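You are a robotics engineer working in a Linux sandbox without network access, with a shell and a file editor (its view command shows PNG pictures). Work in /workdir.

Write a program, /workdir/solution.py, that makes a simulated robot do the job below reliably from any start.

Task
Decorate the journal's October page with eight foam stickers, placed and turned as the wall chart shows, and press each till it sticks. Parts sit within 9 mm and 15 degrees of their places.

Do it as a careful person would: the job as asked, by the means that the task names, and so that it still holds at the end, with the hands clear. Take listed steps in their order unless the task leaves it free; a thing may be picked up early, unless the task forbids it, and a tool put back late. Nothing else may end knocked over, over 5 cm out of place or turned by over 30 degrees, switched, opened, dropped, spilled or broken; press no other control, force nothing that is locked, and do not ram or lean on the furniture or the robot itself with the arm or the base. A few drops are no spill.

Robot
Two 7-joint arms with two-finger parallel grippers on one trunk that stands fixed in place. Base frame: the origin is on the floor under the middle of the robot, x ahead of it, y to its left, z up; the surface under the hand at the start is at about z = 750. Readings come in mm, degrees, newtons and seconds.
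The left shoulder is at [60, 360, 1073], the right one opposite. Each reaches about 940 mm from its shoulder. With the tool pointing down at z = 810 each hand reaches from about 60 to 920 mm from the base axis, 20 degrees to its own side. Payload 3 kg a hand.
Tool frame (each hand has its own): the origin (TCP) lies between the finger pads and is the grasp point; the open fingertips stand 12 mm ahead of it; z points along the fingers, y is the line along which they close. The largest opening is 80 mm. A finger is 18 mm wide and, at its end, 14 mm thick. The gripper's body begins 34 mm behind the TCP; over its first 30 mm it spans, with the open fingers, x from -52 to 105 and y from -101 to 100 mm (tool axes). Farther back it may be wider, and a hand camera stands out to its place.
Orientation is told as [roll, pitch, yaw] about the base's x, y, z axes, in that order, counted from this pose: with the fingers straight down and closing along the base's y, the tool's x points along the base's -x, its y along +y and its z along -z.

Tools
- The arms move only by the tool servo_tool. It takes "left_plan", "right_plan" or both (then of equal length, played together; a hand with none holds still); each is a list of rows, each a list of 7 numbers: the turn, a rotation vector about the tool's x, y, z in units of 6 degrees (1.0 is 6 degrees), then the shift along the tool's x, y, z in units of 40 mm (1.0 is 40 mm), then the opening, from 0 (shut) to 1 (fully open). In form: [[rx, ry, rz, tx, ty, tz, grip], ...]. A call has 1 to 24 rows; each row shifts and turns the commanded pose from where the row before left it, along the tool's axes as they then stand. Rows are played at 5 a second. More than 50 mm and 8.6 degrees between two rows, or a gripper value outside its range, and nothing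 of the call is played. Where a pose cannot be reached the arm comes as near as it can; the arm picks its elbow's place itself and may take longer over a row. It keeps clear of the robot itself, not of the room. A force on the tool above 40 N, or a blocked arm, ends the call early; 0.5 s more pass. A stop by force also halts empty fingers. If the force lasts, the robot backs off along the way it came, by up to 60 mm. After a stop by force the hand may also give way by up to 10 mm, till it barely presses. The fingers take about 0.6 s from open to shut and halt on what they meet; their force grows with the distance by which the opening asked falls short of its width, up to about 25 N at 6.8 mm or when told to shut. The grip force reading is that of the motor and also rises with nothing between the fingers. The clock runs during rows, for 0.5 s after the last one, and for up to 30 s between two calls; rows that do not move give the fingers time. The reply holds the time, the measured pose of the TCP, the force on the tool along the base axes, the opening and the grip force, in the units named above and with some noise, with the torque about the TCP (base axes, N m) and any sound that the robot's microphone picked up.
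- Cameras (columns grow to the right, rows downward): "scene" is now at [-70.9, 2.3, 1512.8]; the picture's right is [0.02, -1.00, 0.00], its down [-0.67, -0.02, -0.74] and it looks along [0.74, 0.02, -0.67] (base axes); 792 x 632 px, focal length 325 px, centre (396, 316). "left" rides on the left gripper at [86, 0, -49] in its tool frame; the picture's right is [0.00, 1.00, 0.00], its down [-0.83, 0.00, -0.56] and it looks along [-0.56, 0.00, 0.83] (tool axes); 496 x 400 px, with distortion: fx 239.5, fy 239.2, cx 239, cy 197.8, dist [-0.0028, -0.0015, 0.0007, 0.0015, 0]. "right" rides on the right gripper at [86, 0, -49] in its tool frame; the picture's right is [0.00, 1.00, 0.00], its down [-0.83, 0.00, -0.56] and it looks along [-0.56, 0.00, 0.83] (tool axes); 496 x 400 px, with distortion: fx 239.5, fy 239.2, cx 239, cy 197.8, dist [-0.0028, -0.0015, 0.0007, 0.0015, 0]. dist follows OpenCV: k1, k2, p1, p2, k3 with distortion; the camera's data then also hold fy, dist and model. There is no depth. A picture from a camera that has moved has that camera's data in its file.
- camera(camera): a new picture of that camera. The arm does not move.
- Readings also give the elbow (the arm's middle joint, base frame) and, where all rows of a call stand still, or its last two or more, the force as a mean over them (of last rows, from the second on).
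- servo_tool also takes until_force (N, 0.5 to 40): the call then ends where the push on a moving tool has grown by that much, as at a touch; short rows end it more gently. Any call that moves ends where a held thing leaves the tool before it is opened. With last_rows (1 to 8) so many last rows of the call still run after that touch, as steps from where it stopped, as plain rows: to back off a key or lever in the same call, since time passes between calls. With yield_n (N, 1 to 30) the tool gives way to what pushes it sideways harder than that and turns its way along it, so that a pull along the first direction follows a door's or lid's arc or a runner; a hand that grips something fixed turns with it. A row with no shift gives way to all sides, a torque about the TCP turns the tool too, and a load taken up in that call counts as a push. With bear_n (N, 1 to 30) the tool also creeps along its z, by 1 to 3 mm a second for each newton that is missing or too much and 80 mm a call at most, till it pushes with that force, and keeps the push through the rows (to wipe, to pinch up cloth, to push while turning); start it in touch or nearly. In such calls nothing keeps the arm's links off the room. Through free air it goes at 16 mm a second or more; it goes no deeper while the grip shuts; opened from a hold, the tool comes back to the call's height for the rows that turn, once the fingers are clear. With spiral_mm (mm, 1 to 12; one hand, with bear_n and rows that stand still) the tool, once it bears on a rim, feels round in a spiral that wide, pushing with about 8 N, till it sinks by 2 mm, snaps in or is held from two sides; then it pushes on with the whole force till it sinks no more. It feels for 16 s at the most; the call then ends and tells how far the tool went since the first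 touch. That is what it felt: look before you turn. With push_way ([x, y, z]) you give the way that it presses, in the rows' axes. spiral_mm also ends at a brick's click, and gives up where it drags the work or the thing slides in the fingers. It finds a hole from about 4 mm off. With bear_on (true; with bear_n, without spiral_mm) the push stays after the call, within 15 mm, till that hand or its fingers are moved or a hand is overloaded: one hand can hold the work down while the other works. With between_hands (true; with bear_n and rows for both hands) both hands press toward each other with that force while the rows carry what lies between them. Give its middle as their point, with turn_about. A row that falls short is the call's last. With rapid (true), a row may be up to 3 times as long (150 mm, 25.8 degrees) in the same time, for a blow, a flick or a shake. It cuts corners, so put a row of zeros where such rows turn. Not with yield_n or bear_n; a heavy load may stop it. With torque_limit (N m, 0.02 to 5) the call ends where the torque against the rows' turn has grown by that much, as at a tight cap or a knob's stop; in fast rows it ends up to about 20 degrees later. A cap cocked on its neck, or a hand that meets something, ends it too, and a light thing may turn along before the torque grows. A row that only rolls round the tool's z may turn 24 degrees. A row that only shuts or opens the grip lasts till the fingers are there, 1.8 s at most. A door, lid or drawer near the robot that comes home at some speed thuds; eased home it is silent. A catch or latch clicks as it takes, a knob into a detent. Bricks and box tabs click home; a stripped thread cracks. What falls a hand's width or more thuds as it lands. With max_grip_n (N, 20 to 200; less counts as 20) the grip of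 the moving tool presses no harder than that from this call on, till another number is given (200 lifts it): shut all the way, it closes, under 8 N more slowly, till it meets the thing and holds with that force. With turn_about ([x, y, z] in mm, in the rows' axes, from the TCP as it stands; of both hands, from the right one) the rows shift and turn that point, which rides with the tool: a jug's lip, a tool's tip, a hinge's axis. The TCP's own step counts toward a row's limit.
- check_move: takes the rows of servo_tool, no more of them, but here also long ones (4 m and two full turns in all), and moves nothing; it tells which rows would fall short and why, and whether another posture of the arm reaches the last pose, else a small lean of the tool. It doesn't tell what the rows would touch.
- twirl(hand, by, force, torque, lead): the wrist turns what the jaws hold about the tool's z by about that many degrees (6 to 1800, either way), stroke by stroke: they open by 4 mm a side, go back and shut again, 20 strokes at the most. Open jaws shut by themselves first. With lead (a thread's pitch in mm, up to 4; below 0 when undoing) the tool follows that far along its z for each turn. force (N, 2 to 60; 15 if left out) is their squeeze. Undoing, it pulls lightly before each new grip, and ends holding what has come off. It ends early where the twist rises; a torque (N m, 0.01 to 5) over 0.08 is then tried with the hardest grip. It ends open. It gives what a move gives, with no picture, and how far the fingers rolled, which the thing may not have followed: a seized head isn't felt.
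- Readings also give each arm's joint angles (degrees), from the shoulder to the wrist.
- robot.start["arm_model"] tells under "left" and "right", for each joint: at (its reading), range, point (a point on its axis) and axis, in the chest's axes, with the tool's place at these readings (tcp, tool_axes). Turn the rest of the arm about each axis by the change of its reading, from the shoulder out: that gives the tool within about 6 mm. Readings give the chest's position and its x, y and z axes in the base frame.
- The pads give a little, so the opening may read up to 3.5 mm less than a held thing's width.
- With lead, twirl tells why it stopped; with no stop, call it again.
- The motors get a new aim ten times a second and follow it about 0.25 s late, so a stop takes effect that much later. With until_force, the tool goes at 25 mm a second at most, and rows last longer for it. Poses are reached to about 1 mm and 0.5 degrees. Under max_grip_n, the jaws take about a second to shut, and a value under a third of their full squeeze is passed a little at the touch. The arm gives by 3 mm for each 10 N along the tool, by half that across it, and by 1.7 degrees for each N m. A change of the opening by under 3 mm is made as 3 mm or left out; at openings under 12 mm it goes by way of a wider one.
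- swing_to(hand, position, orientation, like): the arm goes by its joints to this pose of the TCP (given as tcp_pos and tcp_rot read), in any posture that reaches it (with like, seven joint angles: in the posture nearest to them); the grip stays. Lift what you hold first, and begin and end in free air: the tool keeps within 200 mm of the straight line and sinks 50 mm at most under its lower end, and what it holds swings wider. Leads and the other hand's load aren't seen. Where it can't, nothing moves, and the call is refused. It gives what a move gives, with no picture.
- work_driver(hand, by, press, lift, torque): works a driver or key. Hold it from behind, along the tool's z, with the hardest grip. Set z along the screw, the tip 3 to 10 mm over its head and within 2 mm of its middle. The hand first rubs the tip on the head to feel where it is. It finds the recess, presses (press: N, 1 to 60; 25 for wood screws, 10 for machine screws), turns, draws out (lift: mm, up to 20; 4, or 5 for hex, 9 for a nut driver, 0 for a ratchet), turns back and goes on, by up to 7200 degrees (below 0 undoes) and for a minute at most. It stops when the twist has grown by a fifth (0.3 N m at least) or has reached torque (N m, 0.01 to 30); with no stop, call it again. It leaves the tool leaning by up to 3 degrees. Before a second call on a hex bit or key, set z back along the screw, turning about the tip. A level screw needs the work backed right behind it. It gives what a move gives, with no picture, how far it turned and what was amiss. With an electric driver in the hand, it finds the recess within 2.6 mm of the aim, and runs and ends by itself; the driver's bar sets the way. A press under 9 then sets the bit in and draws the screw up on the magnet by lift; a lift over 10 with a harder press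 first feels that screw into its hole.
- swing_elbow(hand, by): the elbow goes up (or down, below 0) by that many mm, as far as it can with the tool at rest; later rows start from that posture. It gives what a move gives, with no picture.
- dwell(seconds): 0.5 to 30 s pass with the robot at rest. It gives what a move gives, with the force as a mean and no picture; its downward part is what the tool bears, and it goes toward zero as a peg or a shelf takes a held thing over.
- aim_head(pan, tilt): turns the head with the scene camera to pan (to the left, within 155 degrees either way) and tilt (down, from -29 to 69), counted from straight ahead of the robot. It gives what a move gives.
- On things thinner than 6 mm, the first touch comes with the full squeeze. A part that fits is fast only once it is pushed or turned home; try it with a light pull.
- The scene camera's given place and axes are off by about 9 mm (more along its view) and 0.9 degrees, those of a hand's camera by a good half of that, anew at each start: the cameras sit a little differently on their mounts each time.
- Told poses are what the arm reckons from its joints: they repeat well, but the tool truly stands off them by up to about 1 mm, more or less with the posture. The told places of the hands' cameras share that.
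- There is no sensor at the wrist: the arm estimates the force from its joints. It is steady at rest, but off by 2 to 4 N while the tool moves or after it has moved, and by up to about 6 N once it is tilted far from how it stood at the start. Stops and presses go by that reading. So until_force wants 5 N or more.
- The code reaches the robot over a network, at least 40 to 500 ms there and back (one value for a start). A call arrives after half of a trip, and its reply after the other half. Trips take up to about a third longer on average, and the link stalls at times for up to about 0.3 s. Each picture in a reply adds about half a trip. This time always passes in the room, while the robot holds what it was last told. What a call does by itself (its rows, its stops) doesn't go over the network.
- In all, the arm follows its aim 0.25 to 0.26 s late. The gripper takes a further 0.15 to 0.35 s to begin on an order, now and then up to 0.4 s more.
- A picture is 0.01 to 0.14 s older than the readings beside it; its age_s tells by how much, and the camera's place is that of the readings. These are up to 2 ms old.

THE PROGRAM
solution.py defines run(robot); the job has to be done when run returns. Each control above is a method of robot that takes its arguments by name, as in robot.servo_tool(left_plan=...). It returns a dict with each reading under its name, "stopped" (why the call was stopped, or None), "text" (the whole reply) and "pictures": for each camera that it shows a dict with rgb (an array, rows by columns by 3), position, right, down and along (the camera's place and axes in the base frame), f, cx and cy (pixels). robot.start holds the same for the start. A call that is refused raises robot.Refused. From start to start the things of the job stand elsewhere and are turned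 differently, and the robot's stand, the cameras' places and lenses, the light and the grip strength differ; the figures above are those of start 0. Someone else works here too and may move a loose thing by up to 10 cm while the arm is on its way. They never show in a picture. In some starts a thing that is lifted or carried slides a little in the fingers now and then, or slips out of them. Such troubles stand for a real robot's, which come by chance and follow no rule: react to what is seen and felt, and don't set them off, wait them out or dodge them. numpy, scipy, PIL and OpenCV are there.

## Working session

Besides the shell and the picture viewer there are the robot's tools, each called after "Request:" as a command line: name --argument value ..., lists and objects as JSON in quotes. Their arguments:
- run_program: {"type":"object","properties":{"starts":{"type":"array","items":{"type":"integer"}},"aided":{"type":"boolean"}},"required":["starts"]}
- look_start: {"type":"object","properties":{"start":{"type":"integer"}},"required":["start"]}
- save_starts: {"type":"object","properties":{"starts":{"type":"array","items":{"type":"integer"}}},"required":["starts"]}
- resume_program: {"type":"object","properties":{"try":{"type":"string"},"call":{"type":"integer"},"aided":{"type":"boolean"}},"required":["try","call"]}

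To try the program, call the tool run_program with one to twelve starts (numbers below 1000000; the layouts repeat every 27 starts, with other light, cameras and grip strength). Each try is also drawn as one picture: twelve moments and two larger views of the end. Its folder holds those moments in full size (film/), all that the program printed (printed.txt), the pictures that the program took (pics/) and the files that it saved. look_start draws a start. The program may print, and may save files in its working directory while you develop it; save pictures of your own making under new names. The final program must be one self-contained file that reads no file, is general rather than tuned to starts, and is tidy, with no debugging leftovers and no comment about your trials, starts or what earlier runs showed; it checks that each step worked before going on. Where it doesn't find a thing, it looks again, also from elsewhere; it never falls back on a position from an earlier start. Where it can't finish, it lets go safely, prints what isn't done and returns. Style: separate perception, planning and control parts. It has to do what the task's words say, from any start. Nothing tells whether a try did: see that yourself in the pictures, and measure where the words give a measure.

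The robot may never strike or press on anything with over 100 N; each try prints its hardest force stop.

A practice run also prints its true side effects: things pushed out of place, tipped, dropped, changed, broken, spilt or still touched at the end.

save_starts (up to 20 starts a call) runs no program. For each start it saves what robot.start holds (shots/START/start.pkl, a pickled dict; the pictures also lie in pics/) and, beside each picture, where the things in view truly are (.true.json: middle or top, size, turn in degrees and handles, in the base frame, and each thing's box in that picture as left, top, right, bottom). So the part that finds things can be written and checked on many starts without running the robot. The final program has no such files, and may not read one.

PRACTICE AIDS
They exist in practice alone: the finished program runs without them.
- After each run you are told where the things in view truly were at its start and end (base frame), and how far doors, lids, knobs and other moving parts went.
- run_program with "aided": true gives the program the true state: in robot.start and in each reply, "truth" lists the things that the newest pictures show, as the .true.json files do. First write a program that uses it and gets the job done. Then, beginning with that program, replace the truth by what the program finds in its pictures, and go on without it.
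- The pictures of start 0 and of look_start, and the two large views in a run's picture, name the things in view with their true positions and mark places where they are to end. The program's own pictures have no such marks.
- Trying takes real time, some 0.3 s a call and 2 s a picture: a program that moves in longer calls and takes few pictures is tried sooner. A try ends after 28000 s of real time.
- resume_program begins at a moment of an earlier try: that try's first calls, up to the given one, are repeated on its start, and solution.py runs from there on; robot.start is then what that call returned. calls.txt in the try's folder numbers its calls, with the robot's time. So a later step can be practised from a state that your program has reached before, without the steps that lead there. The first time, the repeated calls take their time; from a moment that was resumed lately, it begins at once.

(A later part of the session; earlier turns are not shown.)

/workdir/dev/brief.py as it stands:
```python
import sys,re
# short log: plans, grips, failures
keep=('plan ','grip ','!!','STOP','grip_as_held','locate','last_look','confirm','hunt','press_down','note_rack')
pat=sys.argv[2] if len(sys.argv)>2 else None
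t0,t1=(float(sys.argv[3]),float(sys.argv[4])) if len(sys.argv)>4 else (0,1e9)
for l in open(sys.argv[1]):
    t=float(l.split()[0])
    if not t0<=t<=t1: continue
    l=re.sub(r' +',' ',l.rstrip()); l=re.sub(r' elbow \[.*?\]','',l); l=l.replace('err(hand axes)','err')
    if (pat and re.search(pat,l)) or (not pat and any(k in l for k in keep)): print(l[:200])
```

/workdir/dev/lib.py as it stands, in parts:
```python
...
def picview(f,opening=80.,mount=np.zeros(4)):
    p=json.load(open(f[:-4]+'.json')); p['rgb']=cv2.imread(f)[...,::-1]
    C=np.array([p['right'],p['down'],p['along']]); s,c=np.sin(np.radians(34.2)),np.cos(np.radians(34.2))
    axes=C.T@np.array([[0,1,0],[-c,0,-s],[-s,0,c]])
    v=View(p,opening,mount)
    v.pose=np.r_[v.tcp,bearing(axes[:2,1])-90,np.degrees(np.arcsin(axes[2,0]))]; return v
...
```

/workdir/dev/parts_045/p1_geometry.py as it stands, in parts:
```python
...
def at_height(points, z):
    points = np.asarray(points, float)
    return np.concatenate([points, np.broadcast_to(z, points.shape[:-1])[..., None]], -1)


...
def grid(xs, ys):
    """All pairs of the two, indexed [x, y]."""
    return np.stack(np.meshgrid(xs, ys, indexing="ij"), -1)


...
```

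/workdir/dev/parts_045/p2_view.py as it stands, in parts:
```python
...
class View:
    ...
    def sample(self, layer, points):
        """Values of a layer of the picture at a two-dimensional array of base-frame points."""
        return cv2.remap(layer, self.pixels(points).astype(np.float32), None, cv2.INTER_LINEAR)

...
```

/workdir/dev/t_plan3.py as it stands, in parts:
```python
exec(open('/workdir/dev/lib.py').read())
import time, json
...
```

```bash
cd /workdir && cat parts/p8_job.py
```

```text
# ---------------------------------------------------------------------------------------------
# The job
# ---------------------------------------------------------------------------------------------

CLOSE_ENOUGH = (4.0, 6.0)     # offset and turn at which a sticker is left where it lies
GOOD_ENOUGH = (6.0, 10.0)     # the same, once it has been moved several times
TOLERANCE = (9.0, 15.0)
PRESS_FORCE, PRESS_SECONDS = 9.0, 2.0
LEAST_LEAN = 12.0             # a sticker that seems to lean less is handled as a level one
RELAY_COST = 1.2              # of laying a sticker down on its way, to grip it anew
CLEAR_COST = 25.0             # a dearer move would bring the fingers onto something
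MOVES_IN_A_ROW, MOST_MOVES, MOST_VAIN_HUNTS = 5, 14, 3    # for each sticker
ROUNDS = 4


def within(offset, limits):
    return offset[0] <= limits[0] and offset[1] <= limits[1]


class Desk:
    """What is known of the things on the desk."""

    def __init__(self, obstacles, page):
        self.obstacles, self.page = obstacles, page
        self.places = {}     # of the stickers, where they were last seen or let go
        self.rack = None
        self.litter = np.zeros((0, 2))    # points of other low things, which may roll at a touch

    def on_page(self, place, margin=0.0):
        over = np.all(np.abs(self.page.inward(place.xy)) < PAGE_SIZE / 2 + margin)
        return over and place.z < RAIL_Z

    def beyond_spine(self, point):
        return np.all(self.page.inward(point) > PAGE_SIZE / 2 * [-1.1, 1.0])

    def in_plain_view(self, place):
        """Whether a sticker at this place lies level, with no rail to hide it."""
        return not place.lean and (place.z > RAIL_Z or not self.rack.covers(place.xy))

    def page_moved_to(self, page):
        for sticker, place in self.places.items():
            if self.on_page(place):
                self.places[sticker] = page.carrying(place.relative_to(self.page))
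        self.page = page

    def rack_moved(self, seen):
        """Follow the rack after some of the untouched stickers on it, and those after the rack."""
        self.rack.follow(seen)
        for sticker, home in self.rack.homes.items():
            self.places[sticker] = seen.get(sticker, self.rack.place.carrying(home))

    def note_litter(self, views, middle, reach):
        """Replace what is known of the other low things around a point by what views show."""
        self.litter = self.litter[np.abs(self.litter - middle).max(1) > reach]
        found = loose_things(views, middle, reach, self.around(None).clutter)
        self.litter = np.r_[self.litter, found]

    def grounds(self, point, reach):
        """The heights that a sticker can rest on within reach of a point."""
        beyond_page = np.max(np.abs(self.page.inward(point)) - PAGE_SIZE / 2)
        heights = [] if beyond_page < -reach or self.rack.covers(point, -reach) else [TABLE_Z]
        if beyond_page < reach:
            heights += [PAGE_Z]
        if self.rack.covers(point, reach):
            heights += [RACK_FLOOR_Z, RAIL_Z]
        return heights

    def settled(self, sticker, place):
        """A roughly measured place, corrected by what the sticker must be resting on."""
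        if place.lean < LEAST_LEAN:
            place = Place(*place[:4])
        errors = sticker.lowest_at(place) - np.array(self.grounds(place.xy, 15.0))
        error = min(errors, key=abs)
        resting = abs(error) < 3.0 + place.lean / 10 or errors.max() < 0.0
        return place._replace(z=place.z - error) if resting else place

    def gripping_places(self, sticker):
        """Level places to take a sticker at; for a leaning one, also lower and toward its foot."""
        place = self.places[sticker]
        if not place.lean:
            return [place]
        downhill = np.array([place.lean_y, -place.lean_x]) / place.lean
        tips = [z for z in [*self.grounds(place.xy, 30.0), place.z - 8.0]
                if max(place.z - 16.0, TABLE_Z) <= z < place.z - 1.0]
        return [Place(*(place.xy + aside * downhill), z + THICKNESS, place.turn)
                for z, aside in product(tips or [TABLE_Z], (0.0, 4.0, 8.0, 12.0))]

    def around(self, handled):
        """What is in the way when a sticker is handled."""
        spine = PAGE_SIZE[1] / 2
        facing_page = grid(np.arange(-105.0, 106.0, 3.0), np.arange(spine + 1, spine + 40, 4.0))
        this_page = grid(np.linspace(-0.5, 0.5, 53), np.linspace(-0.5, 0.5, 35)) * PAGE_SIZE
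        points = [self.rack.tops(), at_height(self.litter, self.page.z),
                  at_height(self.page.outward(this_page.reshape(-1, 2)), self.page.z),
                  at_height(self.page.outward(facing_page.reshape(-1, 2)), self.page.z + 8.0)]
        for sticker, place in self.places.items():
            if sticker is not handled:
                rings = np.r_[sticker.outline[::3], 0.5 * sticker.outline[::12]]
                points.append(place.on_face(turned(rings, place.turn)))
        return Surroundings(self.obstacles, np.concatenate(points))

    def raised_things(self, handled):
        clutter = self.around(handled).clutter
        return clutter[np.abs(clutter[:, 2] - self.page.z) > 1.0, :2]

    def goal_is_free(self, sticker):
        room = np.float32(self.page.carrying(sticker.goal).outward(sticker.face.outline))
        return not any(cv2.intersectConvexConvex(room, np.float32(place.outward(other.outline)))[0]
                       for other, place in self.places.items() if other is not sticker)

    def resting_places(self, sticker, lettering):
        """Free places to lay a sticker on and grip it anew: on the page, then on the table."""
        things = self.page.inward(self.raised_things(sticker))
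        taken = cKDTree(np.r_[things, lettering.points[::20]])

        def free_spots(xs, ys, liked):
            spots, chosen = grid(xs, ys).reshape(-1, 2), []
            room = taken.query(spots)[0] - np.linalg.norm(sticker.outline, axis=1).max()
            merit = np.minimum(room, 8.0) - 0.01 * np.linalg.norm(spots - liked, axis=1)
            for spot in spots[np.argsort(-merit)[:np.sum(merit > -2.0)]]:
                if all(np.linalg.norm(spot - other) > 35 for other in chosen):
                    chosen.append(spot)
            return chosen

        on_page = free_spots(np.arange(-80.0, 81.0, 8.0), np.arange(-44.0, 45.0, 8.0), (-50, -20))
        on_table = free_spots([-180.0, -220.0], np.arange(-240.0, 1.0, 60.0), (-180, -180))
        spots = [*at_height(on_page[:4], THICKNESS).reshape(-1, 3),
                 *at_height(on_table[:2], TABLE_Z + THICKNESS - PAGE_Z).reshape(-1, 3)]
        return [self.page.carrying(Place(*spot, turn))
                for spot in spots for turn in (0, 30, -30, 60, -60, 90, -90, 135, -135, 180)]


def places_to_look(middle):
    """A point, then points around it, the nearest first."""
    offsets = grid(*[170.0 * np.arange(-3, 4)] * 2).reshape(-1, 2)
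    points = middle + offsets[np.argsort(np.linalg.norm(offsets, axis=1), kind="stable")]
    return [point for point in points if 270 < point[0] < 950 and abs(point[1]) < 500]


class Job:
    def __init__(self, robot):
        self.arms = {hand: Arm(robot, hand) for hand in HANDS}
        self.working = None
        self.desk = self.lettering = None
        self.stickers = []
        self.penalties = defaultdict(float)    # sticker's side -> added costs of its grips
        self.lost = set()      # stickers whose place and height must be found anew
        self.ways = {}         # sticker -> points that it was carried over, the last first
        self.moves, self.vain_hunts = Counter(), Counter()
        self.placed, self.pressed = set(), set()
        self.troubles = {}

    # --- moving ---

    def go(self, arm, pose, pace=40.0):
        arm.follow(plan_route(arm.hand, arm.pose, pose, self.desk.obstacles, arm.holding), pace)

    def travel(self, hand, pose):
        """Take an empty hand to a pose, with the other one out of the way."""
        arm = self.arms[hand]
        if self.working != hand or arm.winding > MOST_WINDING:
            self.park()
        self.working = hand
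        try:
            self.go(arm, pose)
        except OutOfReach:
            self.park()
            self.working = hand
            self.go(arm, pose)
        return arm

    def park(self):
        """Take the working hand aside, and unwind its arm there."""
        arm = self.arms.get(self.working)
        if arm is None:
            return
        try:
            self.go(arm, PARKED[arm.hand])
        except OutOfReach:
            if np.linalg.norm(arm.pose[:3] - PARKED[arm.hand][:3]) > 100.0:
                raise
        if arm.winding > 30.0 or np.linalg.norm(arm.pose - PARKED[arm.hand]) > 5.0:
            arm.unwind(PARKED[arm.hand], PARKED_JOINTS)
        self.working = None

    def with_change_of_arm(self, hand, cost):
        return cost + (0.0 if hand == self.working else 0.7)

    def overview(self, point, z, distance, frames=1):
        """A steep view of a point of the desk by the better placed arm; None if out of reach."""
        plans = {hand: plan_view(hand, np.r_[point, z], distance, self.desk.obstacles, arm.pose)
                 for hand, arm in self.arms.items()}
        hand = min(HANDS, key=lambda hand: self.with_change_of_arm(hand, plans[hand][0]))
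        cost, pose = plans[hand]
        if not np.isfinite(cost):
            return None
        self.arms[hand].set_opening(FULL_OPENING)
        try:
            return self.travel(hand, pose).look(frames)
        except OutOfReach:
            return None

    # --- getting ready ---

    def face_wall(self, arm):
        """Yield views of the wall ahead from several places."""
        side = np.sign(SHOULDER[arm.hand][1])
        for x, y, z in ((680, 250, 1100), (680, 80, 1100), (640, 420, 1100), (600, 200, 1220),
                        (660, 330, 1040), (620, 130, 1040), (600, 500, 1160)):
            arm.follow([np.array([x, side * y, z, 0.0, CAMERA_SLANT - 90.0])])
            yield arm.look()

    def calibrate(self, arm):
        """Measure how the camera sits, from views that show each pad against the bare wall."""
        arm.set_opening(FULL_OPENING)
        marks = {}
        for view in self.face_wall(arm):
            marks = {side: pad_marks(view, side) or marks.get(side) for side in (-1, 1)}
            mount = measure_mount(view, marks) if all(marks.values()) else None
            if mount is not None:
                arm.mount = mount
                return
        raise Failure(f"the {arm.hand} camera doesn't show the finger pads")

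    def study_chart(self, arm):
        """Find the chart, judge its distance from two views, and read it from close by."""
        for far in self.face_wall(arm):
            far_corners = find_chart_frame(far)
            if far_corners is None:
                continue
            closer = 70.0 * unit(far.rays(far_corners).mean(0))
            arm.follow([raised(arm.pose + np.r_[closer, 0, 0], 20.0)])
            near = arm.look()
            near_corners = find_chart_frame(near)
            if near_corners is None:
                continue
            frame = triangulate([far, near], [far_corners, near_corners])
            distance = max(np.ptp(frame[:, 2]) * near.lens[1, 1] / 250.0, 220.0)
            for farther, aside in ((1.0, 0.0), (1.1, 50.0), (1.25, -50.0)):
                eye = frame.mean(0) + [-farther * distance, aside, 0.23 * farther * distance]
                pose = np.r_[eye - arm.axes @ CAMERA_AT, arm.pose[3:]]
                if np.isfinite(reach_costs(arm.hand, pose[None])[0]):
                    arm.follow([pose])
                    view = arm.look(frames=4)
                    corners = find_chart_frame(view)
                    chart = None if corners is None else read_chart(view, corners)
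                    if chart:
                        return chart
        return None

    def scan(self, arm, point):
        """A view of the desk around a point from well above, and the stereo points in it."""
        middle = aimed_poses(np.r_[point, TABLE_Z], 390.0, [0.0], [10.0])[0]
        views = []
        for step in ((0, 0), (0, 40), (-40, 0), (0, -40), (40, 0)):
            arm.follow([middle + np.r_[step, 0, 0, 0]])
            views.append(arm.look())
        return views[0], stereo_points(views)

    def prepare(self):
        for arm in self.arms.values():
            arm.follow([raised(arm.pose, max(1050.0 - arm.pose[2], 0.0)), PARKED[arm.hand]])
        chart, scans = None, []
        for hand, point in (("left", (640, 180)), ("right", (700, -120))):
            arm = self.arms[hand]
            self.calibrate(arm)
            chart = chart or self.study_chart(arm)
            scans.append(self.scan(arm, point))
            arm.follow([PARKED[hand]])
        if not chart:
            raise Failure("the wall chart couldn't be read")
        self.stickers, self.lettering = chart
        views, points = zip(*scans)
        ahead = views[0].on_level([views[0].lens[:2, 2]], PAGE_Z)[0]
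        self.desk = Desk(Obstacles(np.concatenate(points)), Place(*ahead, PAGE_Z, 0.0))
        if not self.note_page(views[0], reach=220.0):
            self.see_page()
        self.find_rack(views[::-1])

    def stickers_around(self, point):
        """The places of the stickers that lie at the rails' height around a point."""
        places = {}
        for distance in (240.0, 290.0, 200.0):
            view = self.overview(point, RAIL_Z, distance)
            for sticker in self.stickers if view else ():
                seen = sticker.pattern.search(view, Place(*point, RAIL_Z + THICKNESS, 0.0), 140)
                if seen and seen.score > sticker.pattern.sure_score:
                    places[sticker] = seen.place
            if len(places) in (0, STICKER_COUNT):
                break
            point = np.mean([place.xy for place in places.values()], 0)
        return places

    def find_rack(self, views):
        """Note where the stickers lie on the first green thing that carries most of them."""
        middle = np.mean([view.eye[:2] for view in views], 0)
        others = (self.overview(point, RAIL_Z, 330.0) for point in places_to_look(middle))
        for view in filter(None, chain(views, others)):
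            for patch in green_patches(view):
                places = self.stickers_around(patch)
                if len(places) > STICKER_COUNT // 2:
                    self.desk.rack = Rack(places)
                    self.lost = set(self.stickers) - set(places)
                    self.desk.places = places | dict.fromkeys(self.lost, self.desk.rack.place)
                    return
        raise Failure("the rack with the stickers wasn't found")

    # --- looking ---

    def note_page(self, view, reach=130.0):
        page = self.desk.page
        seen = (self.lettering.search(view, page, 15, 8) if reach < 200 else None) \
            or self.lettering.search(view, page, reach, 45)
< truncated lines 316-454 >
...hings")
        return move

    def discourage(self, side, grip, by):
        """Make like grips less welcome, should the sticker need moving again."""
        grips = grip_contacts(side)
        alike = np.abs(wrapped(2 * (grips.yaw - grip.yaw))) < 20
        self.penalties[side] += by * alike * (1 + 0.5 * (grips.tilt == grip.tilt))

    def transfer(self, sticker, most_cost):
        """Move a sticker to its goal, face up, or to a place from which that can be done."""
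        desk, grips = self.desk, self.grips_on(sticker.up)
        if not desk.goal_is_free(sticker):
            raise Impasse("another sticker lies in its place")
        grips.span += 0.1 * desk.places[sticker].lean
        at_source = {hand: self.with_change_of_arm(hand, self.taking_costs(hand, sticker, grips))
                     .min(0) for hand in HANDS}
        (_, hand, grip), rest = self.plan_move(sticker, grips, at_source, most_cost)
        if on_rail(desk.places[sticker]) and not (grip.depth or self.arms[hand].touches):
            self.feel_page(hand, sticker)
        self.moves[sticker] += 1
        self.discourage(sticker.up, grip, 0.4)
        self.ways.pop(sticker, None)
        self.pressed.clear()    # the fingers may brush any of them loose
        try:
            arm = self.pick(hand, sticker, grip)
        except Failure:
            self.discourage(sticker.up, grip, 1.2)
            raise
        arm.trail = [arm.pose]
        try:
            arm.follow([raised(arm.pose, 12.0 + grip.depth)], pace=4.0)
            if sticker.up is sticker.back and not rest:
                arm, grip, rest = self.hand_over(arm, sticker, grip)
            self.lay(arm, sticker, grip, rest.relative_to(desk.page) if rest else sticker.goal)
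        except Failure:
            desk.places[sticker] = Place(*arm.pose[:2], TABLE_Z + THICKNESS, 0.0)
            self.ways[sticker] = subdivided([*arm.trail, arm.pose], 20.0, 360.0)[::-1, :2]
            raise

    def feel_page(self, hand, sticker):
        """Touch the page at a free place, so that the hand can then skim closely over a rail."""
        for rest in self.desk.resting_places(sticker, self.lettering):
            pose = within_twist(hand, raised(np.r_[rest[:4], 0.0], TIP_REACH - THICKNESS))
            if approach_costs(hand, pose[None], self.desk.obstacles)[0] < 1.0:
                arm = self.travel(hand, hover_over(hand, pose, self.desk.obstacles))
                arm.set_opening(15.0)
                arm.set_down(pose)
                arm.follow([raised(pose, 20.0)])
                return

    def pick(self, hand, sticker, grip):
        desk = self.desk
        best = self.taking_costs(hand, sticker, alone(grip)).argmin()
        pose = contact_poses(hand, grip, desk.gripping_places(sticker)[best])
        arm = self.travel(hand, hover_over(hand, pose, desk.obstacles))
        arm.set_opening(grip.span + 2 * PICK_PLAY)
        if desk.in_plain_view(desk.places[sticker]):
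            desk.places[sticker] = self.last_look(arm, sticker, (7.0, 12.0))
            pose = contact_poses(hand, grip, desk.places[sticker])
        # From here on, a step that goes wrong may leave the sticker anywhere.
        desk.rack.homes.pop(sticker, None)
        self.lost.add(sticker)
        place = desk.places[sticker]
        if on_rail(place):
            arm.feel_down(raised(pose, arm.touch_height - (grip.depth or -0.7)), 11.0)
        else:
            arm.set_down(pose, 4.0 if desk.on_page(place) and not place.lean else 28.0)
        if arm.pose[2] - tip_depth(grip.tilt) - arm.touch_height > place.z - 1.5:
            raise Failure("a finger came down on something")
        if not arm.grip(grip.width, SQUASH if grip.depth else 0.75 * SQUASH):
            raise Failure("the fingers didn't get hold of it")
        return arm

    def carry(self, arm, pose):
        """Take a held sticker to a pose."""
        if arm.holding:
            self.go(arm, pose, pace=25.0)
        if not arm.holding:
            raise Failure("it slipped out of the fingers")

    def grip_as_held(self, arm, sticker, grip):
        """The grip as the camera shows it now; as it was, if the sticker doesn't show clearly."""
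        hand = hand_place(arm.pose)
        turn = hand.turn - grip.yaw
        expected = Place(*(hand.xy - turned([grip.x, grip.y], turn)),
                         hand.z - tip_depth(grip.tilt) + THICKNESS + grip.depth, turn)
        seen = grip.tilt > -15 and sticker.pattern.search(
            arm.look(), expected, 10, 36, arm.squash(grip))
        if not seen:
            return grip
        held, relative = grip.copy(), hand.relative_to(seen.place)
        held.x, held.y, held.yaw = relative.x, relative.y, relative.turn
        return held

    def hand_over(self, giver, sticker, given):
        """Turn a held sticker over by upturning the hand, and take it with the other hand.

        Returns the other arm with its grip, and the resting place if its move ends at one.
        """
        taker = next(arm for arm in self.arms.values() if arm is not giver)
        meeting, offer = MEETING[giver.hand], offering_pose(giver.hand, given)
        aside = meeting + [0.0, 0.55 * PARKED[giver.hand][1], 0.0, 0.0, 0.0]
        turning = subdivided([meeting, offer, aside], 20.0, 15.0)
        if clearances(giver.hand, turning, self.desk.obstacles).min() < 10.0:
            raise Failure("there is no room to turn it over")
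        self.carry(giver, meeting)
        if giver.winding > 60.0:
            giver.unwind(meeting, MEETING_JOINTS)
        above = raised(MEETING[taker.hand], 90.0)
        way_in = [PARKED[taker.hand], np.r_[PARKED[taker.hand][:2], above[2], 0.0, 0.0]]
        try:
            giver.follow([offer])
            taker.follow([*way_in, above])
            grip, rest = self.receive(taker, giver, sticker, given)
        except Failure:
            taker.set_opening(FULL_OPENING)
            taker.follow([raised(taker.pose, above[2] - taker.pose[2]), *way_in[::-1]])
            giver.follow([meeting, raised(meeting, CARRY_Z - meeting[2])])
            raise
        taker.trail = [taker.pose]
        giver.follow([aside])
        self.park()
        self.working = taker.hand
        return taker, grip, rest

    def receive(self, taker, giver, sticker, given):
        """Grip a sticker that the other hand holds out; returns the grip and the resting place."""
        if not giver.holding:
            raise Failure("it slipped out of the fingers")
        sticker.up, grips = sticker.face, self.grips_on(sticker.face)
        place, fingertips = offered(giver.pose, given)
        taker.follow([np.r_[place.xy, place.z + TIP_REACH + HOVER, MEETING[taker.hand][3:]]])
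        seen = sticker.pattern.search(taker.look(), place, 12, 36, giver.squash(given))
        place = seen.place if seen else place
        at_source = {giver.hand: np.full(len(grips), np.inf),
                     taker.hand: receiving_costs(taker.hand, grips, place, fingertips)}
        (_, _, grip), rest = self.plan_move(sticker, grips, at_source, np.inf)
        taker.set_opening(grip.span + 2 * PICK_PLAY)
        pose = raised(contact_poses(taker.hand, grip, place), -grip.depth)
        taker.feel_down(pose, 14.0)
        if taker.pose[2] > pose[2] + grip.depth:
            raise Failure("a finger came down on something")
        if not taker.grip(grip.width, SQUASH, 1.5 * FOAM_SQUEEZE[1]):    # firmer between four pads
            raise Failure("the other hand didn't get hold of it")
        giver.set_opening(given.span + 2 * PICK_PLAY)
        taker.follow([raised(taker.pose, 50.0)], pace=8.0)
        if not taker.holding:
            raise Failure("it slipped out of the fingers")
        return grip, rest

    def lay(self, arm, sticker, grip, end_on_page):
        """Carry a held sticker to a place on the page, and let go of it there."""
        desk, hand = self.desk, arm.hand
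        planned = desk.page.carrying(end_on_page)
        laying = contact_poses(hand, grip, planned)
        for distance in (115.0, 200.0):
            cost, pose = plan_view(hand, np.r_[desk.page.xy, PAGE_Z], distance, desk.obstacles,
                                   laying, steadiness=3.0)
            if np.isfinite(cost):
                self.carry(arm, pose)
                if self.note_page(arm.look()):
                    break
        around, grips, end = desk.around(sticker), alone(grip), desk.page.carrying(end_on_page)
        if not within(end.offset_from(planned), (4.0, 2.0)):
            end = next((end for end in (end, *desk.resting_places(sticker, self.lettering))
                        if laying_costs(hand, grips, end, around)[0] < CLEAR_COST), None)
            if end is None:
                raise Failure("there is no place to lay it with this grip")
        self.carry(arm, raised(contact_poses(hand, grip, end), 15.0))
        held = self.grip_as_held(arm, sticker, grip)
        if np.isfinite(pose_costs(hand, contact_poses(hand, held, end)[None], desk.obstacles)[0]):
            grip = held
        pose = contact_poses(hand, grip, end)
        lift = LIFTS[release_costs(grips, pose[None], around).argmin()]
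        if lift:
            arm.feel_down(raised(pose, arm.touch_height + lift), 4.0)
        else:
            arm.set_down(pose)
        arm.set_opening(grip.span + 2 * RELEASE_PLAY)
        desk.places[sticker] = end
        self.lost.discard(sticker)
        arm.follow([raised(arm.pose, 10.0)], pace=5.0)
        arm.set_opening(arm.asked_opening + 12.0)    # in case it still hangs on a pad
        arm.follow([raised(arm.pose, 12.0)], pace=12.0)

    def press(self, sticker):
        """Press a sticker onto the page with the shut fingertips."""
        place, contacts, costs = self.desk.places[sticker], press_contacts(), {}
        for hand, arm in self.arms.items():
            poses = raised(contact_poses(hand, contacts, place), THICKNESS)
            costs[hand] = (self.with_change_of_arm(hand, contacts.cost)
                           + approach_costs(hand, poses, self.desk.obstacles)
                           + 0.002 * np.abs(poses[:, 3] - arm.pose[3]))
        cost, hand, contact = cheapest(costs, contacts)
        if not np.isfinite(cost):
            raise Failure("the fingers can't get at it")
        pose = contact_poses(hand, contact, place)
        arm = self.travel(hand, hover_over(hand, pose, self.desk.obstacles))
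        place = self.last_look(arm, sticker, (6.0, 10.0))
        arm.set_opening(0.0)
        top = raised(contact_poses(hand, contact, place), THICKNESS)
        if arm.press_down(top, PRESS_FORCE, PRESS_SECONDS) < 0.8 * PRESS_FORCE:
            raise Failure("it wasn't pressed hard enough")

    # --- the steps of the job ---

    def offset(self, sticker):
        """How far a sticker is from its goal, by what was last seen."""
        return self.desk.places[sticker].offset_from(self.desk.page.carrying(sticker.goal))

    def lies_at_goal(self, sticker, limits):
        flat = sticker.up is sticker.face and not self.desk.places[sticker].lean
        return flat and within(self.offset(sticker), limits)

    def give_up_step(self, sticker, failure):
        self.troubles[sticker] = str(failure)
        self.let_go()

    def bring_to_goal(self, sticker, most_cost):
        """Look and move a sticker in turn, until it is seen to lie at its goal."""
        for moves_left in range(MOVES_IN_A_ROW, -1, -1):
            try:
                self.locate(sticker)
                limits = CLOSE_ENOUGH if self.moves[sticker] < 3 else GOOD_ENOUGH
                if self.lies_at_goal(sticker, limits):
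                    self.placed.add(sticker)
                    return
                if not moves_left or self.moves[sticker] >= MOST_MOVES:
                    raise Impasse("it couldn't be brought to its place")
                self.transfer(sticker, most_cost)
            except Failure as failure:
                self.give_up_step(sticker, failure)
                if isinstance(failure, Impasse):
                    return

    def fasten(self, sticker):
        """Press a placed sticker; after a press that didn't work, look for it and press anew."""
        for attempt in range(3):
            try:
                if attempt:
                    self.locate(sticker)
                if self.lies_at_goal(sticker, TOLERANCE):
                    self.press(sticker)
                    self.pressed.add(sticker)
                return
            except Failure as failure:
                self.give_up_step(sticker, failure)

    def inspect(self):
        """Look at the page, and strike off the stickers that aren't at their goals any more."""
        for sticker in [sticker for sticker in self.stickers if sticker in self.placed]:
            try:
                self.locate(sticker)
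                if not self.lies_at_goal(sticker, np.add(GOOD_ENOUGH, 1.0)):
                    raise Failure("it was shifted from its place")
            except Failure as failure:
                self.troubles[sticker] = str(failure)
                self.placed.discard(sticker)
                self.pressed.discard(sticker)

    def decorate(self):
        for _ in range(ROUNDS):
            for most_cost, sticker in product((CLEAR_COST, CLEAR_COST, np.inf), self.stickers):
                if sticker not in self.placed:
                    self.bring_to_goal(sticker, most_cost)
            for sticker in self.stickers:
                if sticker in self.placed - self.pressed:
                    self.fasten(sticker)
            self.inspect()
            if len(self.pressed) == len(self.stickers):
                return

    def let_go(self):
        """Free the working hand: set down what it holds, and lift it off the desk."""
        arm = self.arms.get(self.working)
        if arm is None:
            return
        if arm.holding:
            arm.shift(DOWN * (arm.pose[2] - TABLE_Z), 3.0, rest=0, until_force=6.0)
            arm.shift(-DOWN, 1.0)
        if arm.asked_opening > 0.0:
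            arm.set_opening(max(arm.asked_opening, arm.opening) + SQUASH + 2 * RELEASE_PLAY)
        arm.shift(-DOWN * max(CARRY_Z - arm.pose[2], 0.0), 10.0)

    def withdraw(self):
        self.let_go()
        self.park()

    def report(self):
        for sticker in self.stickers:
            if sticker in self.pressed:
                distance, turn = self.offset(sticker)
                print(f"Done: {sticker.name}, off by {distance:.1f} mm and {turn:.0f} degrees.")
            else:
                trouble = self.troubles.get(sticker, "it wasn't placed and pressed")
                print(f"Not done: {sticker.name}: {trouble}.")


def run(robot):
    job = Job(robot)
    try:
        job.prepare()
        job.decorate()
    except Failure as failure:
        print(f"The job was given up: {failure}.")
    try:
        job.withdraw()
    except Failure as failure:
        print(f"The hands couldn't be parked: {failure}.")
    job.report()
```

```bash
cd /workdir && sed -n 312,458p parts/p8_job.py
```

```text
    def note_page(self, view, reach=130.0):
        page = self.desk.page
        seen = (self.lettering.search(view, page, 15, 8) if reach < 200 else None) \
            or self.lettering.search(view, page, reach, 45)
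        if seen:
            self.desk.page_moved_to(seen.place)
        return bool(seen)

    def see_page(self):
        """Measure the page's place; returns a view of the whole page."""
        for point in places_to_look(self.desk.page.xy):
            view = self.overview(point, PAGE_Z, 240.0)
            if view and self.note_page(view):
                if np.linalg.norm(self.desk.page.xy - point) < 25:
                    return view
                return self.see_page()
        raise Failure("the October page wasn't found")

    def note_rack(self, view, rack):
        """Look for the untouched stickers on a rack at this place, and follow it if they show."""
        homes = self.desk.rack.homes
        found = {sticker: sticker.pattern.search(view, rack.carrying(home), 20, 30)
                 for sticker, home in homes.items()}
        seen = {sticker: sighting.place for sticker, sighting in found.items() if sighting}
        if len(seen) > len(homes) / 2:
            self.desk.rack_moved(seen)

    def locate(self, sticker):
        """Measure a sticker's place, and that of the page or rack that it lies on."""
        desk = self.desk
        if desk.on_page(desk.places[sticker], margin=10.0):
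            view = self.see_page()
        else:
            view = self.overview(desk.places[sticker].xy, desk.places[sticker].z, 220.0)
            if view:
                self.note_rack(view, desk.rack.place)
        seen = None
        if view and sticker not in self.lost:
            seen = sticker.pattern.search(view, desk.places[sticker], 10, 30)
        if seen:
            desk.places[sticker] = seen.place
        else:
            self.find_again(sticker)
        return desk.places[sticker]

    def find_again(self, sticker):
        """Find a lost sticker; if it moved along with the rack, follow the rack too."""
        desk = self.desk
        self.lost.add(sticker)
        place, view, near_views = self.hunt(sticker)
        self.lost.discard(sticker)
        home = desk.rack.homes.get(sticker)
        if home and place.z > RAIL_Z and place.lean < LEAST_LEAN:
            self.note_rack(view, place.carrying(Place(0, 0, 0, 0).relative_to(home)))
        desk.places[sticker] = desk.settled(sticker, place)
        desk.note_litter(near_views, place.xy, 80.0)
        if home and not within(place.offset_from(desk.rack.place.carrying(home)), (4.0, 8.0)):
            del desk.rack.homes[sticker]

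    def hunt(self, sticker):
        """Look for a sticker along its last way and all around; returns its place and views."""
        desk, last = self.desk, self.desk.places[sticker].xy
        if self.vain_hunts[sticker] >= MOST_VAIN_HUNTS:
            raise Impasse("it wasn't found")
        likely = [*self.ways.get(sticker, []), last, desk.rack.place.xy, desk.page.xy]
        visited = []
        for point in chain(likely, places_to_look(last)):
            # The sticker sheets beyond the journal show the same pictures.
            if desk.beyond_spine(point) or any(
                    np.linalg.norm(point - other) < 80 for other in visited):
                continue
            visited.append(point)
            view = self.overview(point, PAGE_Z, 260.0 - 30.0 * self.vain_hunts[sticker], frames=2)
            if view is None:
                continue
            planes = [Place(*point, z + THICKNESS, 0.0) for z in desk.grounds(point, 120.0)]
            if np.linalg.norm(point - desk.rack.place.xy) < 130:
                planes += desk.rack.slopes()
            for side in (sticker.face, sticker.back):
                for rough in side.pattern.likely_places(view, planes, 120):
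                    # The print on the facing page has outlines like those of the blank backs.
                    doubtful = side is sticker.back and desk.beyond_spine(rough.xy)
                    if doubtful and not self.vain_hunts[sticker]:
                        continue
                    place, near_views = self.confirm(side.pattern, rough)
                    if place:
                        sticker.up = side
                        return place, view, near_views
        self.vain_hunts[sticker] += 1
        raise Impasse("it wasn't found")

    def confirm(self, pattern, rough):
        """A sticker's place, height and lean, None if it isn't there; and the near views of it."""
        first = self.overview(rough.xy, np.clip(rough.z, TABLE_Z, RAIL_Z), 180.0, frames=2)
        if not (first and pattern.search(first, rough, 30, 30, leniency=0.1)):
            return None, []
        arm = self.arms[self.working]
        poses = arm.pose + np.outer([40.0, -40.0], np.r_[heading(arm.pose[3] + 90.0), 0, 0, 0])
        self.go(arm, poses[pose_costs(arm.hand, poses, self.desk.obstacles).argmin()])
        faces = np.add(self.desk.grounds(rough.xy, 30.0), THICKNESS)
        views = [first, arm.look(frames=2)]
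        return pattern.place_in_space(views, rough, faces), views

    def last_look(self, arm, sticker, limits):
        """From just above a sticker, measure its place once more."""
        expected, hover = self.desk.places[sticker], arm.pose
        seen = sticker.pattern.search(arm.look(), expected, 12, 30)
        if not seen:    # a lamp may glare on it from just there
            self.go(arm, way_up(arm.hand, hover, 50.0, self.desk.obstacles)[0])
            seen = sticker.pattern.search(arm.look(), expected, 12, 30)
            self.go(arm, hover)
        if not (seen and within(seen.place.offset_from(expected), limits)):
            self.lost.add(sticker)
            raise Failure("it wasn't where it had been seen")
        return seen.place

    # --- handling ---

    def taking_costs(self, hand, sticker, grips):
        """For each of a sticker's gripping places, the costs of these grips there."""
        desk, around = self.desk, self.desk.around(sticker)
        return np.array([picking_costs(hand, grips, level, around)
                         + leaning_costs(grips, desk.places[sticker], level)
                         for level in desk.gripping_places(sticker)])

    def grips_on(self, side):
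        grips = grip_contacts(side).copy()
        grips.cost += self.penalties[side]
        return grips

    def plan_move(self, sticker, grips, at_source, most_cost):
        """The grip for a sticker's next move, and the resting place if the move ends at one."""
        desk, around = self.desk, self.desk.around(sticker)
        goal = desk.page.carrying(sticker.goal)
        at_end = {hand: laying_costs(hand, grips, goal, around) for hand in HANDS}
        if sticker.up is sticker.back:
            at_end = {giver: handing_costs(sticker) + min(at_end[taker].min(), 2 * RELAY_COST)
                      for giver, taker in (HANDS, HANDS[::-1])}
        rests = desk.resting_places(sticker, self.lettering)
        relay_cost = RELAY_COST * (1 + self.moves[sticker] / 3)
        cost, move = plan_transfer(grips, at_source, at_end, rests, around, relay_cost)
        if cost >= most_cost:
            raise Impasse("no grip on it is within reach and clear of other things")
        return move

    def discourage(self, side, grip, by):
        """Make like grips less welcome, should the sticker need moving again."""
```

```bash
cd /workdir && cat > /tmp/top.py <<'E'
import sys; exec(open('/workdir/dev/lib.py').read())
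out=[]
for f in sys.argv[1:]:
    v=picview(f); pl=grid(np.arange(700,440,-0.7),np.arange(20,-200,-0.7))
    im=v.sample(v.rgb,at_height(pl,754.)); im=np.uint8(im[...,::-1]).copy(); cv2.putText(im,f.split('/')[-1],(4,14),0,0.45,(0,255,255),1); out.append(im)
cv2.imwrite('/tmp/m.png',np.hstack(out))
E
P=runs/046_start2021/pics; ls $P | grep png | tr '\n' ' '; python3 /tmp/top.py $P/267_left.png $P/509_right.png $P/515_right.png $P/521_right.png
```

```text
000_left.png 000_right.png 000_scene.png 008_left.png 010_left.png 012_left.png 015_left.png 016_left.png 017_left.png 018_left.png 020_left.png 023_left.png 025_left.png 027_left.png 029_left.png 035_right.png 037_right.png 039_right.png 042_right.png 044_right.png 046_right.png 051_right.png 054_right.png 058_right.png 070_right.png 077_right.png 079_right.png 080_right.png 083_right.png 084_right.png 086_right.png 087_right.png 091_right.png 101_right.png 104_right.png 115_right.png 121_left.png 131_left.png 142_left.png 146_left.png 152_right.png 162_right.png 168_right.png 170_right.png 171_right.png 174_right.png 175_right.png 177_right.png 178_right.png 194_right.png 196_right.png 208_right.png 213_left.png 222_left.png 224_left.png 235_left.png 237_left.png 241_left.png 251_left.png 257_left.png 259_left.png 260_left.png 263_left.png 264_left.png 266_left.png 267_left.png 274_right.png 287_right.png 289_right.png 298_right.png 302_right.png 318_left.png 333_left.png 335_left.png 345_left.png 348_left.png 356_left.png 358_left.png 368_left.png 371_left.png 378_right.png 387_right.png 392_right.png 394_right.png 395_right.png 398_right.png 399_right.png 401_right.png 402_right.png 405_right.png 414_right.png 416_right.png 426_right.png 428_right.png 429_right.png 431_right.png 432_right.png 434_right.png 435_right.png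 437_right.png 440_right.png 450_right.png 455_right.png 457_right.png 458_right.png 460_right.png 461_right.png 463_right.png 464_right.png 467_right.png 477_right.png 479_right.png 488_right.png 490_right.png 494_right.png 504_right.png 509_right.png 511_right.png 512_right.png 514_right.png 515_right.png 517_right.png 518_right.png 521_right.png 537_left.png 553_left.png 555_left.png 564_left.png 569_left.png 578_left.png 580_left.png 590_left.png 
```

View /tmp/m.png

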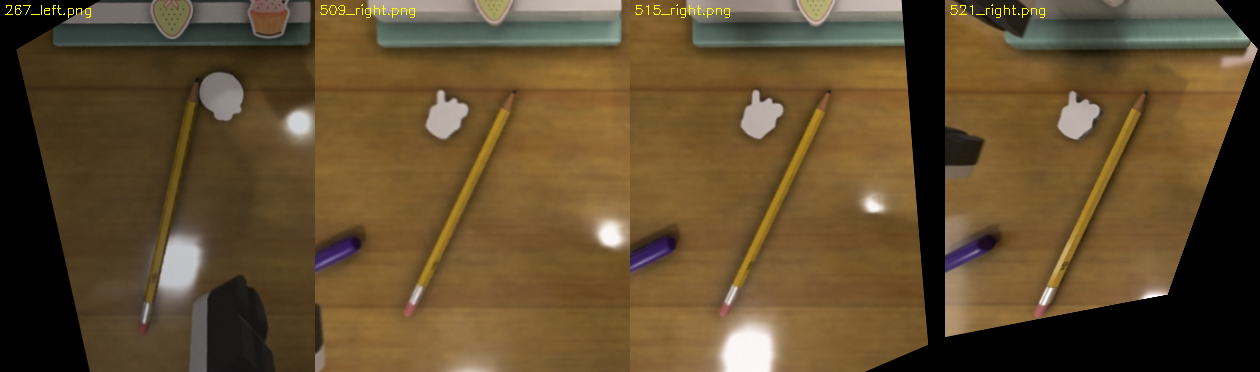

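```bash
cd /workdir && python3 -c "
import cv2,numpy as np
o=[]
for f in ['00_0s','06_347s','08_658s','10_909s','11_1052s']:
    im=cv2.imread('runs/046_start2021/film/%s.png'%f); print(im.shape)
    H,W=im.shape[:2]; o.append(cv2.resize(im[int(.55*H):int(.8*H),int(.45*W):int(.72*W)],None,fx=3*640/W*1.0,fy=3*640/W,interpolation=cv2.INTER_CUBIC))
o.append(o[0]*0); cv2.imwrite('/tmp/m.png',np.vstack([np.hstack(o[:3]),np.hstack(o[3:])]))"; python3 dev/brief.py runs/046_start2021/log.txt '.' 893 920 | cut -c1-220
```

```text
(400, 640, 3)
(400, 640, 3)
(400, 640, 3)
(400, 640, 3)
(400, 640, 3)
 894.1 c464 confirm relief (616.9 -73.5 764.0 -14.1) -> [(617.1 -70.4 754.0 -14.1) [View View]]
 894.1 c464 note_litter [View View] [617.1 -70.4] 80.00 -> None 412
 894.1 c464 locate cupcake -> (617.1 -70.4 754.0 -14.1) off [359.21 13.98] TRUE back [619.0, -69.0, 752.0] yaw 56.0 tilt 180
 894.1 c464 transfer cupcake 25.00
 894.1 c464 plan [4.87 [[4.87 right <x0.3 y-6.1 yaw84 t0 d0.0 o31.7 w31.5 c1.7>] None]]
 894.1 c464 pick right cupcake <x0.3 y-6.1 yaw84 t0 d0.0 o31.7 w31.5 c1.7>
 902.0 c467 last_look right cupcake [7.00 12.00] -> (617.2 -70.7 754.0 -13.8) TRUE back [619.0, -69.0, 752.0] yaw 56.0 tilt 180
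 911.5 c470 feel_down [616. -76.7 762. 70.2 0. ] 28.00 4.50 -> True right pose [615.9 -76.4 761. 70. -0.1] F [-0.5 -2.3 0.2] open 41.0 asked 40.7 sq 0.1
 916.3 c473 squeeze_to 27.0: 27.8/1.8 27.8/2.7 27.8/1.7
 916.3 c473 grip 31.47 4.50 -> True right pose [615.9 -76.3 761.2 70. -0.1] F [-0.5 -2.1 0.1] open 27.8 asked 27.0 sq 1.7
 917.9 c474 hand_over right cupcake <x0.3 y-6.1 yaw84 t0 d0.0 o31.7 w31.5 c1.7>
```

View /tmp/m.png

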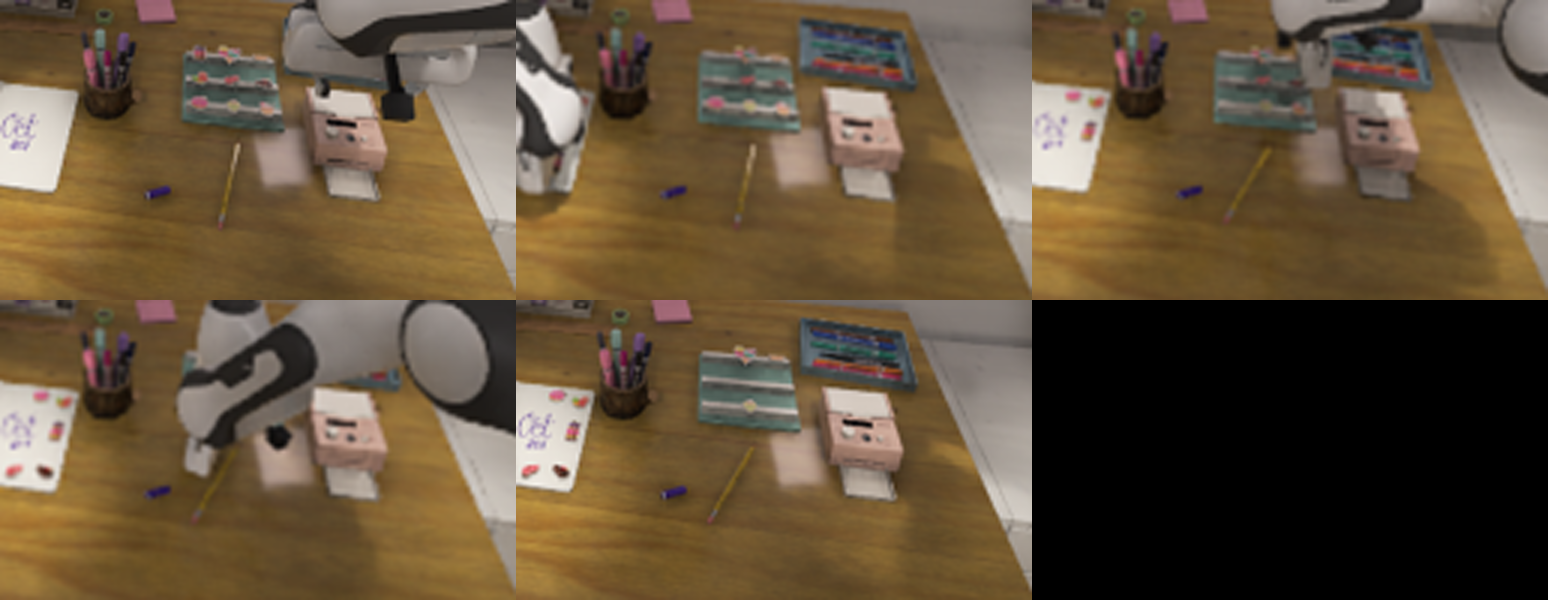

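```bash
cd /workdir && cat runs/046_start2013/fin.txt runs/046_start2020/fin.txt runs/046_start2022/fin.txt; python3 dev/brief.py runs/046_start2013/log.txt 'plan .*|!! |locate ice cream|grip |feel_down' | awk '/locate ice cream/{f=1} f' | cut -c1-175 | head -44
```

```text
ice lo t76 near ([42, -245], 752, 0) OK moves 3 
macaro t254 near ([5, -239], 752, 0) OK moves 2 
ice cr t395 rack ([-23, -34], 762, 180) FAIL it couldn't be brought to its place moves 6 ([-23, -34], [761.0, -109.0, 762.0], 180)
cupcak t708 rack ([-27, 43], 762, 180) OK moves 4 
chocol t998 edge ([-41, -57], 759, 0) OK moves 2 
donut t1131 near ([45, -323], 752, 0) OK moves 3 
cheese t61 rack ([-28, 25], 769, 96) FAIL it wasn't found moves 1 ([-28, 25], [731.0, -91.0, 769.0], 96)
cupcak t273 rack ([-28, 3], 762, 0) FAIL it wasn't found moves 5 ([-28, 3], [730.0, -112.0, 762.0], 0)
donut t574 rack ([26, -33], 762, 180) OK moves 3 
ice lo t780 rack ([25, -72], 770, 62) FAIL no grip on it is within reach and clear of other things moves 1 ([25, -72], [787.0, -186.0, 770.0], 62)
strawb t868 rack ([-18, 47], 762, 0) OK moves 4 
chocol t1063 rack ([-35, 18], 767, 24) FAIL it couldn't be brought to its place moves 6 ([-35, 19], [724.0, -99.0, 766.0], 15)
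ice lo t62 rack ([-98, -25], 752, 180) OK moves 4 
donut t319 edge ([-114, -35], 756, 16) OK moves 3 
cheese t541 rack ([31, -7], 762, 0) OK moves 2 
chocol t650 rack ([-17, 20], 762, 0) OK moves 2 
ice cr t754 rack ([-4, -7], 777, 141) FAIL it wasn't found moves 2 ([-733, -27], [74.0, -241.0, 2.0], 0)
macaro t1019 near ([-95, -32], 760, 9) OK moves 4 
 406.7 c188 locate ice cream -> (858.5 -65.9 782.0 -4.0) off [381.51 4.24] TRUE (856.6 -67.7 782.0 -4.0) tilt 0 err [-1.3 -2.3] 0
 406.7 c188 plan [8.22 [[6.80 right <x-2.3 y-11.4 yaw66 t-25 d7.5 o53.4 w50.4 c3.9>] (543.5 193.9 761.0 0.3)]]
 433.3 c196 feel_down [853.1 -79.3 785. 62.1 -25. ] 11.00 -> False right pose [853.1 -79.4 785. 61.8 -25.3] F [-1.6 -2.3 -0.9] open 62.3 asked 62.4 sq 0.0
 440.1 c200 grip 50.40 6.00 -> True right pose [852.9 -79.2 785.3 61.8 -25.3] F [-1.9 -2. -0.5] open 44.3 asked 44.4 sq 2.3
 447.7 c204 !! transfer Failure dropped on purpose
 474.9 c218 locate ice cream -> (757.9 -108.8 764.0 -157.5) off [388.74 157.76] TRUE back [761.0, -109.0, 762.0] yaw -77.0 tilt 180
 474.9 c218 plan [54.22 [[54.22 right <x-4.5 y-0.1 yaw180 t0 d0.0 o41.3 w40.6 c2.1>] None]]
 474.9 c218 !! transfer Impasse no grip on it is within reach and clear of other things
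 481.9 c221 locate ice cream -> (758.3 -109.1 764.0 -157.6) off [389.11 157.91] TRUE back [761.0, -109.0, 762.0] yaw -77.0 tilt 180
 481.9 c221 plan [54.16 [[54.16 right <x-4.5 y-0.1 yaw180 t0 d0.0 o41.3 w40.6 c2.1>] None]]
 498.0 c230 feel_down [ 762.4 -107.3 772. 22.4 0. ] 28.00 4.50 -> True right pose [ 762.3 -107. 794.2 22.2 -0.1] F [-1.6 -1.2 0.5] open 50.4 asked 50.3 sq 0.2
 498.0 c230 !! pick Failure a finger came down on something
 498.0 c230 !! transfer Failure a finger came down on something
 524.3 c244 locate ice cream -> (757.1 -109.0 764.0 -157.6) off [388.73 157.91] TRUE back [761.0, -109.0, 762.0] yaw -77.0 tilt 180
 524.3 c244 plan [53.37 [[53.37 right <x-4.5 y-0.1 yaw0 t0 d0.0 o41.3 w40.6 c4.5>] None]]
 546.1 c254 feel_down [ 761.2 -107.1 772. 202.4 0. ] 28.00 4.50 -> True right pose [ 761. -107. 793.9 202.2 0.2] F [-0.7 -1.4 -0.4] open 50.0 asked 50.3 sq 0.1
 546.1 c254 !! pick Failure a finger came down on something
 546.1 c254 !! transfer Failure a finger came down on something
 573.8 c269 locate ice cream -> (757.1 -107.5 764.0 -158.0) off [387.32 158.27] TRUE back [761.0, -109.0, 762.0] yaw -78.0 tilt 180
 573.8 c269 plan [56.97 [[56.97 right <x-4.5 y-0.1 yaw180 t0 d0.0 o41.3 w40.6 c6.9>] None]]
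 595.0 c279 feel_down [ 761.2 -105.7 772. 22. 0. ] 28.00 4.50 -> True right pose [ 761.8 -105.4 793.8 21.9 0. ] F [-1.4 -1.8 -0.9] open 51.5 asked 50.3 sq 0.0
 595.0 c279 !! pick Failure a finger came down on something
 595.0 c279 !! transfer Failure a finger came down on something
 620.6 c293 locate ice cream -> (757.0 -109.0 764.0 -157.9) off [388.79 158.17] TRUE back [761.0, -109.0, 762.0] yaw -78.0 tilt 180
 620.6 c293 plan [58.03 [[58.03 right <x-4.5 y-0.1 yaw180 t0 d0.0 o41.3 w40.6 c9.3>] None]]
 636.0 c302 feel_down [ 761.1 -107.2 772. 22.1 0. ] 28.00 4.50 -> True right pose [ 761.7 -106.4 794.2 22.1 -0.3] F [-2.9 -0.8 0.5] open 50.4 asked 50.3 sq 0.0
 636.0 c302 !! pick Failure a finger came down on something
 636.0 c302 !! transfer Failure a finger came down on something
 661.5 c316 locate ice cream -> (757.0 -109.0 764.0 -158.1) off [388.75 158.42] TRUE back [761.0, -109.0, 762.0] yaw -78.0 tilt 180
 661.5 c316 plan [60.36 [[60.36 right <x-4.5 y-0.1 yaw180 t0 d0.0 o41.3 w40.6 c11.7>] None]]
 677.0 c325 feel_down [ 761.1 -107.2 772. 21.9 0. ] 28.00 4.50 -> True right pose [ 761.4 -106.7 794.1 21.2 -0.3] F [-1.2 -1.6 -0.8] open 51.5 asked 50.3 sq 0.0
 677.0 c325 !! pick Failure a finger came down on something
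 677.0 c325 !! transfer Failure a finger came down on something
 704.3 c340 locate ice cream -> (757.1 -109.1 764.0 -158.3) off [388.87 158.54] TRUE back [761.0, -109.0, 762.0] yaw -78.0 tilt 180
 709.8 c343 plan [0.44 [[0.44 right <x1.2 y-1.1 yaw108 t-8 d5.0 o34.5 w31.5 c-0.5>] None]]
 725.2 c348 feel_down [ 733.1 -140.3 786. 94.5 -8. ] 11.00 -> False right pose [ 733.2 -140.2 785.4 94.7 -7.9] F [-1. -0.4 0.4] open 45.0 asked 43.5 sq 0.0
 732.0 c352 grip 31.46 6.00 -> True right pose [ 733.5 -140.3 785.9 94.7 -7.9] F [-1.1 -1. -1.5] open 26.3 asked 25.5 sq 3.0
 739.2 c356 !! transfer Failure dropped on purpose
 776.0 c379 plan [17.69 [[13.60 right <x-5.2 y3.1 yaw156 t0 d0.0 o26.2 w25.4 c12.1>] (543.5 201.9 761.0 0.3)]]
 801.3 c385 feel_down [755.2 -32.8 772. -9. 0. ] 28.00 4.50 -> True right pose [754.6 -32. 772. -8.9 -0.1] F [-1.3 -1. 1.3] open 34.9 asked 35.2 sq 0.4
 807.8 c389 grip 25.43 4.50 -> True right pose [754.7 -31.9 772.2 -9.2 -0.1] F [-1.2 -1.3 0.4] open 20.5 asked 20.9 sq 3.6
 828.5 c397 feel_down [536. 204.6 769. 155.9 0. ] 4.00 4.50 -> True right pose [536.1 205.3 768.7 155.8 -0.1] F [-2.5 -0.1 0.7] open 20.5 asked 20.9 sq 3.7
 843.0 c405 plan [2.49 [[2.49 right <x3.0 y-0.5 yaw168 t0 d0.0 o25.7 w25.6 c0.7>] None]]
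 855.8 c410 feel_down [548.8 200.1 769. 155.2 0. ] 4.00 4.50 -> True right pose [548.6 200.3 768.4 155. -0.2] F [-0.6 -1.3 0.3] open 34.9 asked 34.7 sq 0.4
```

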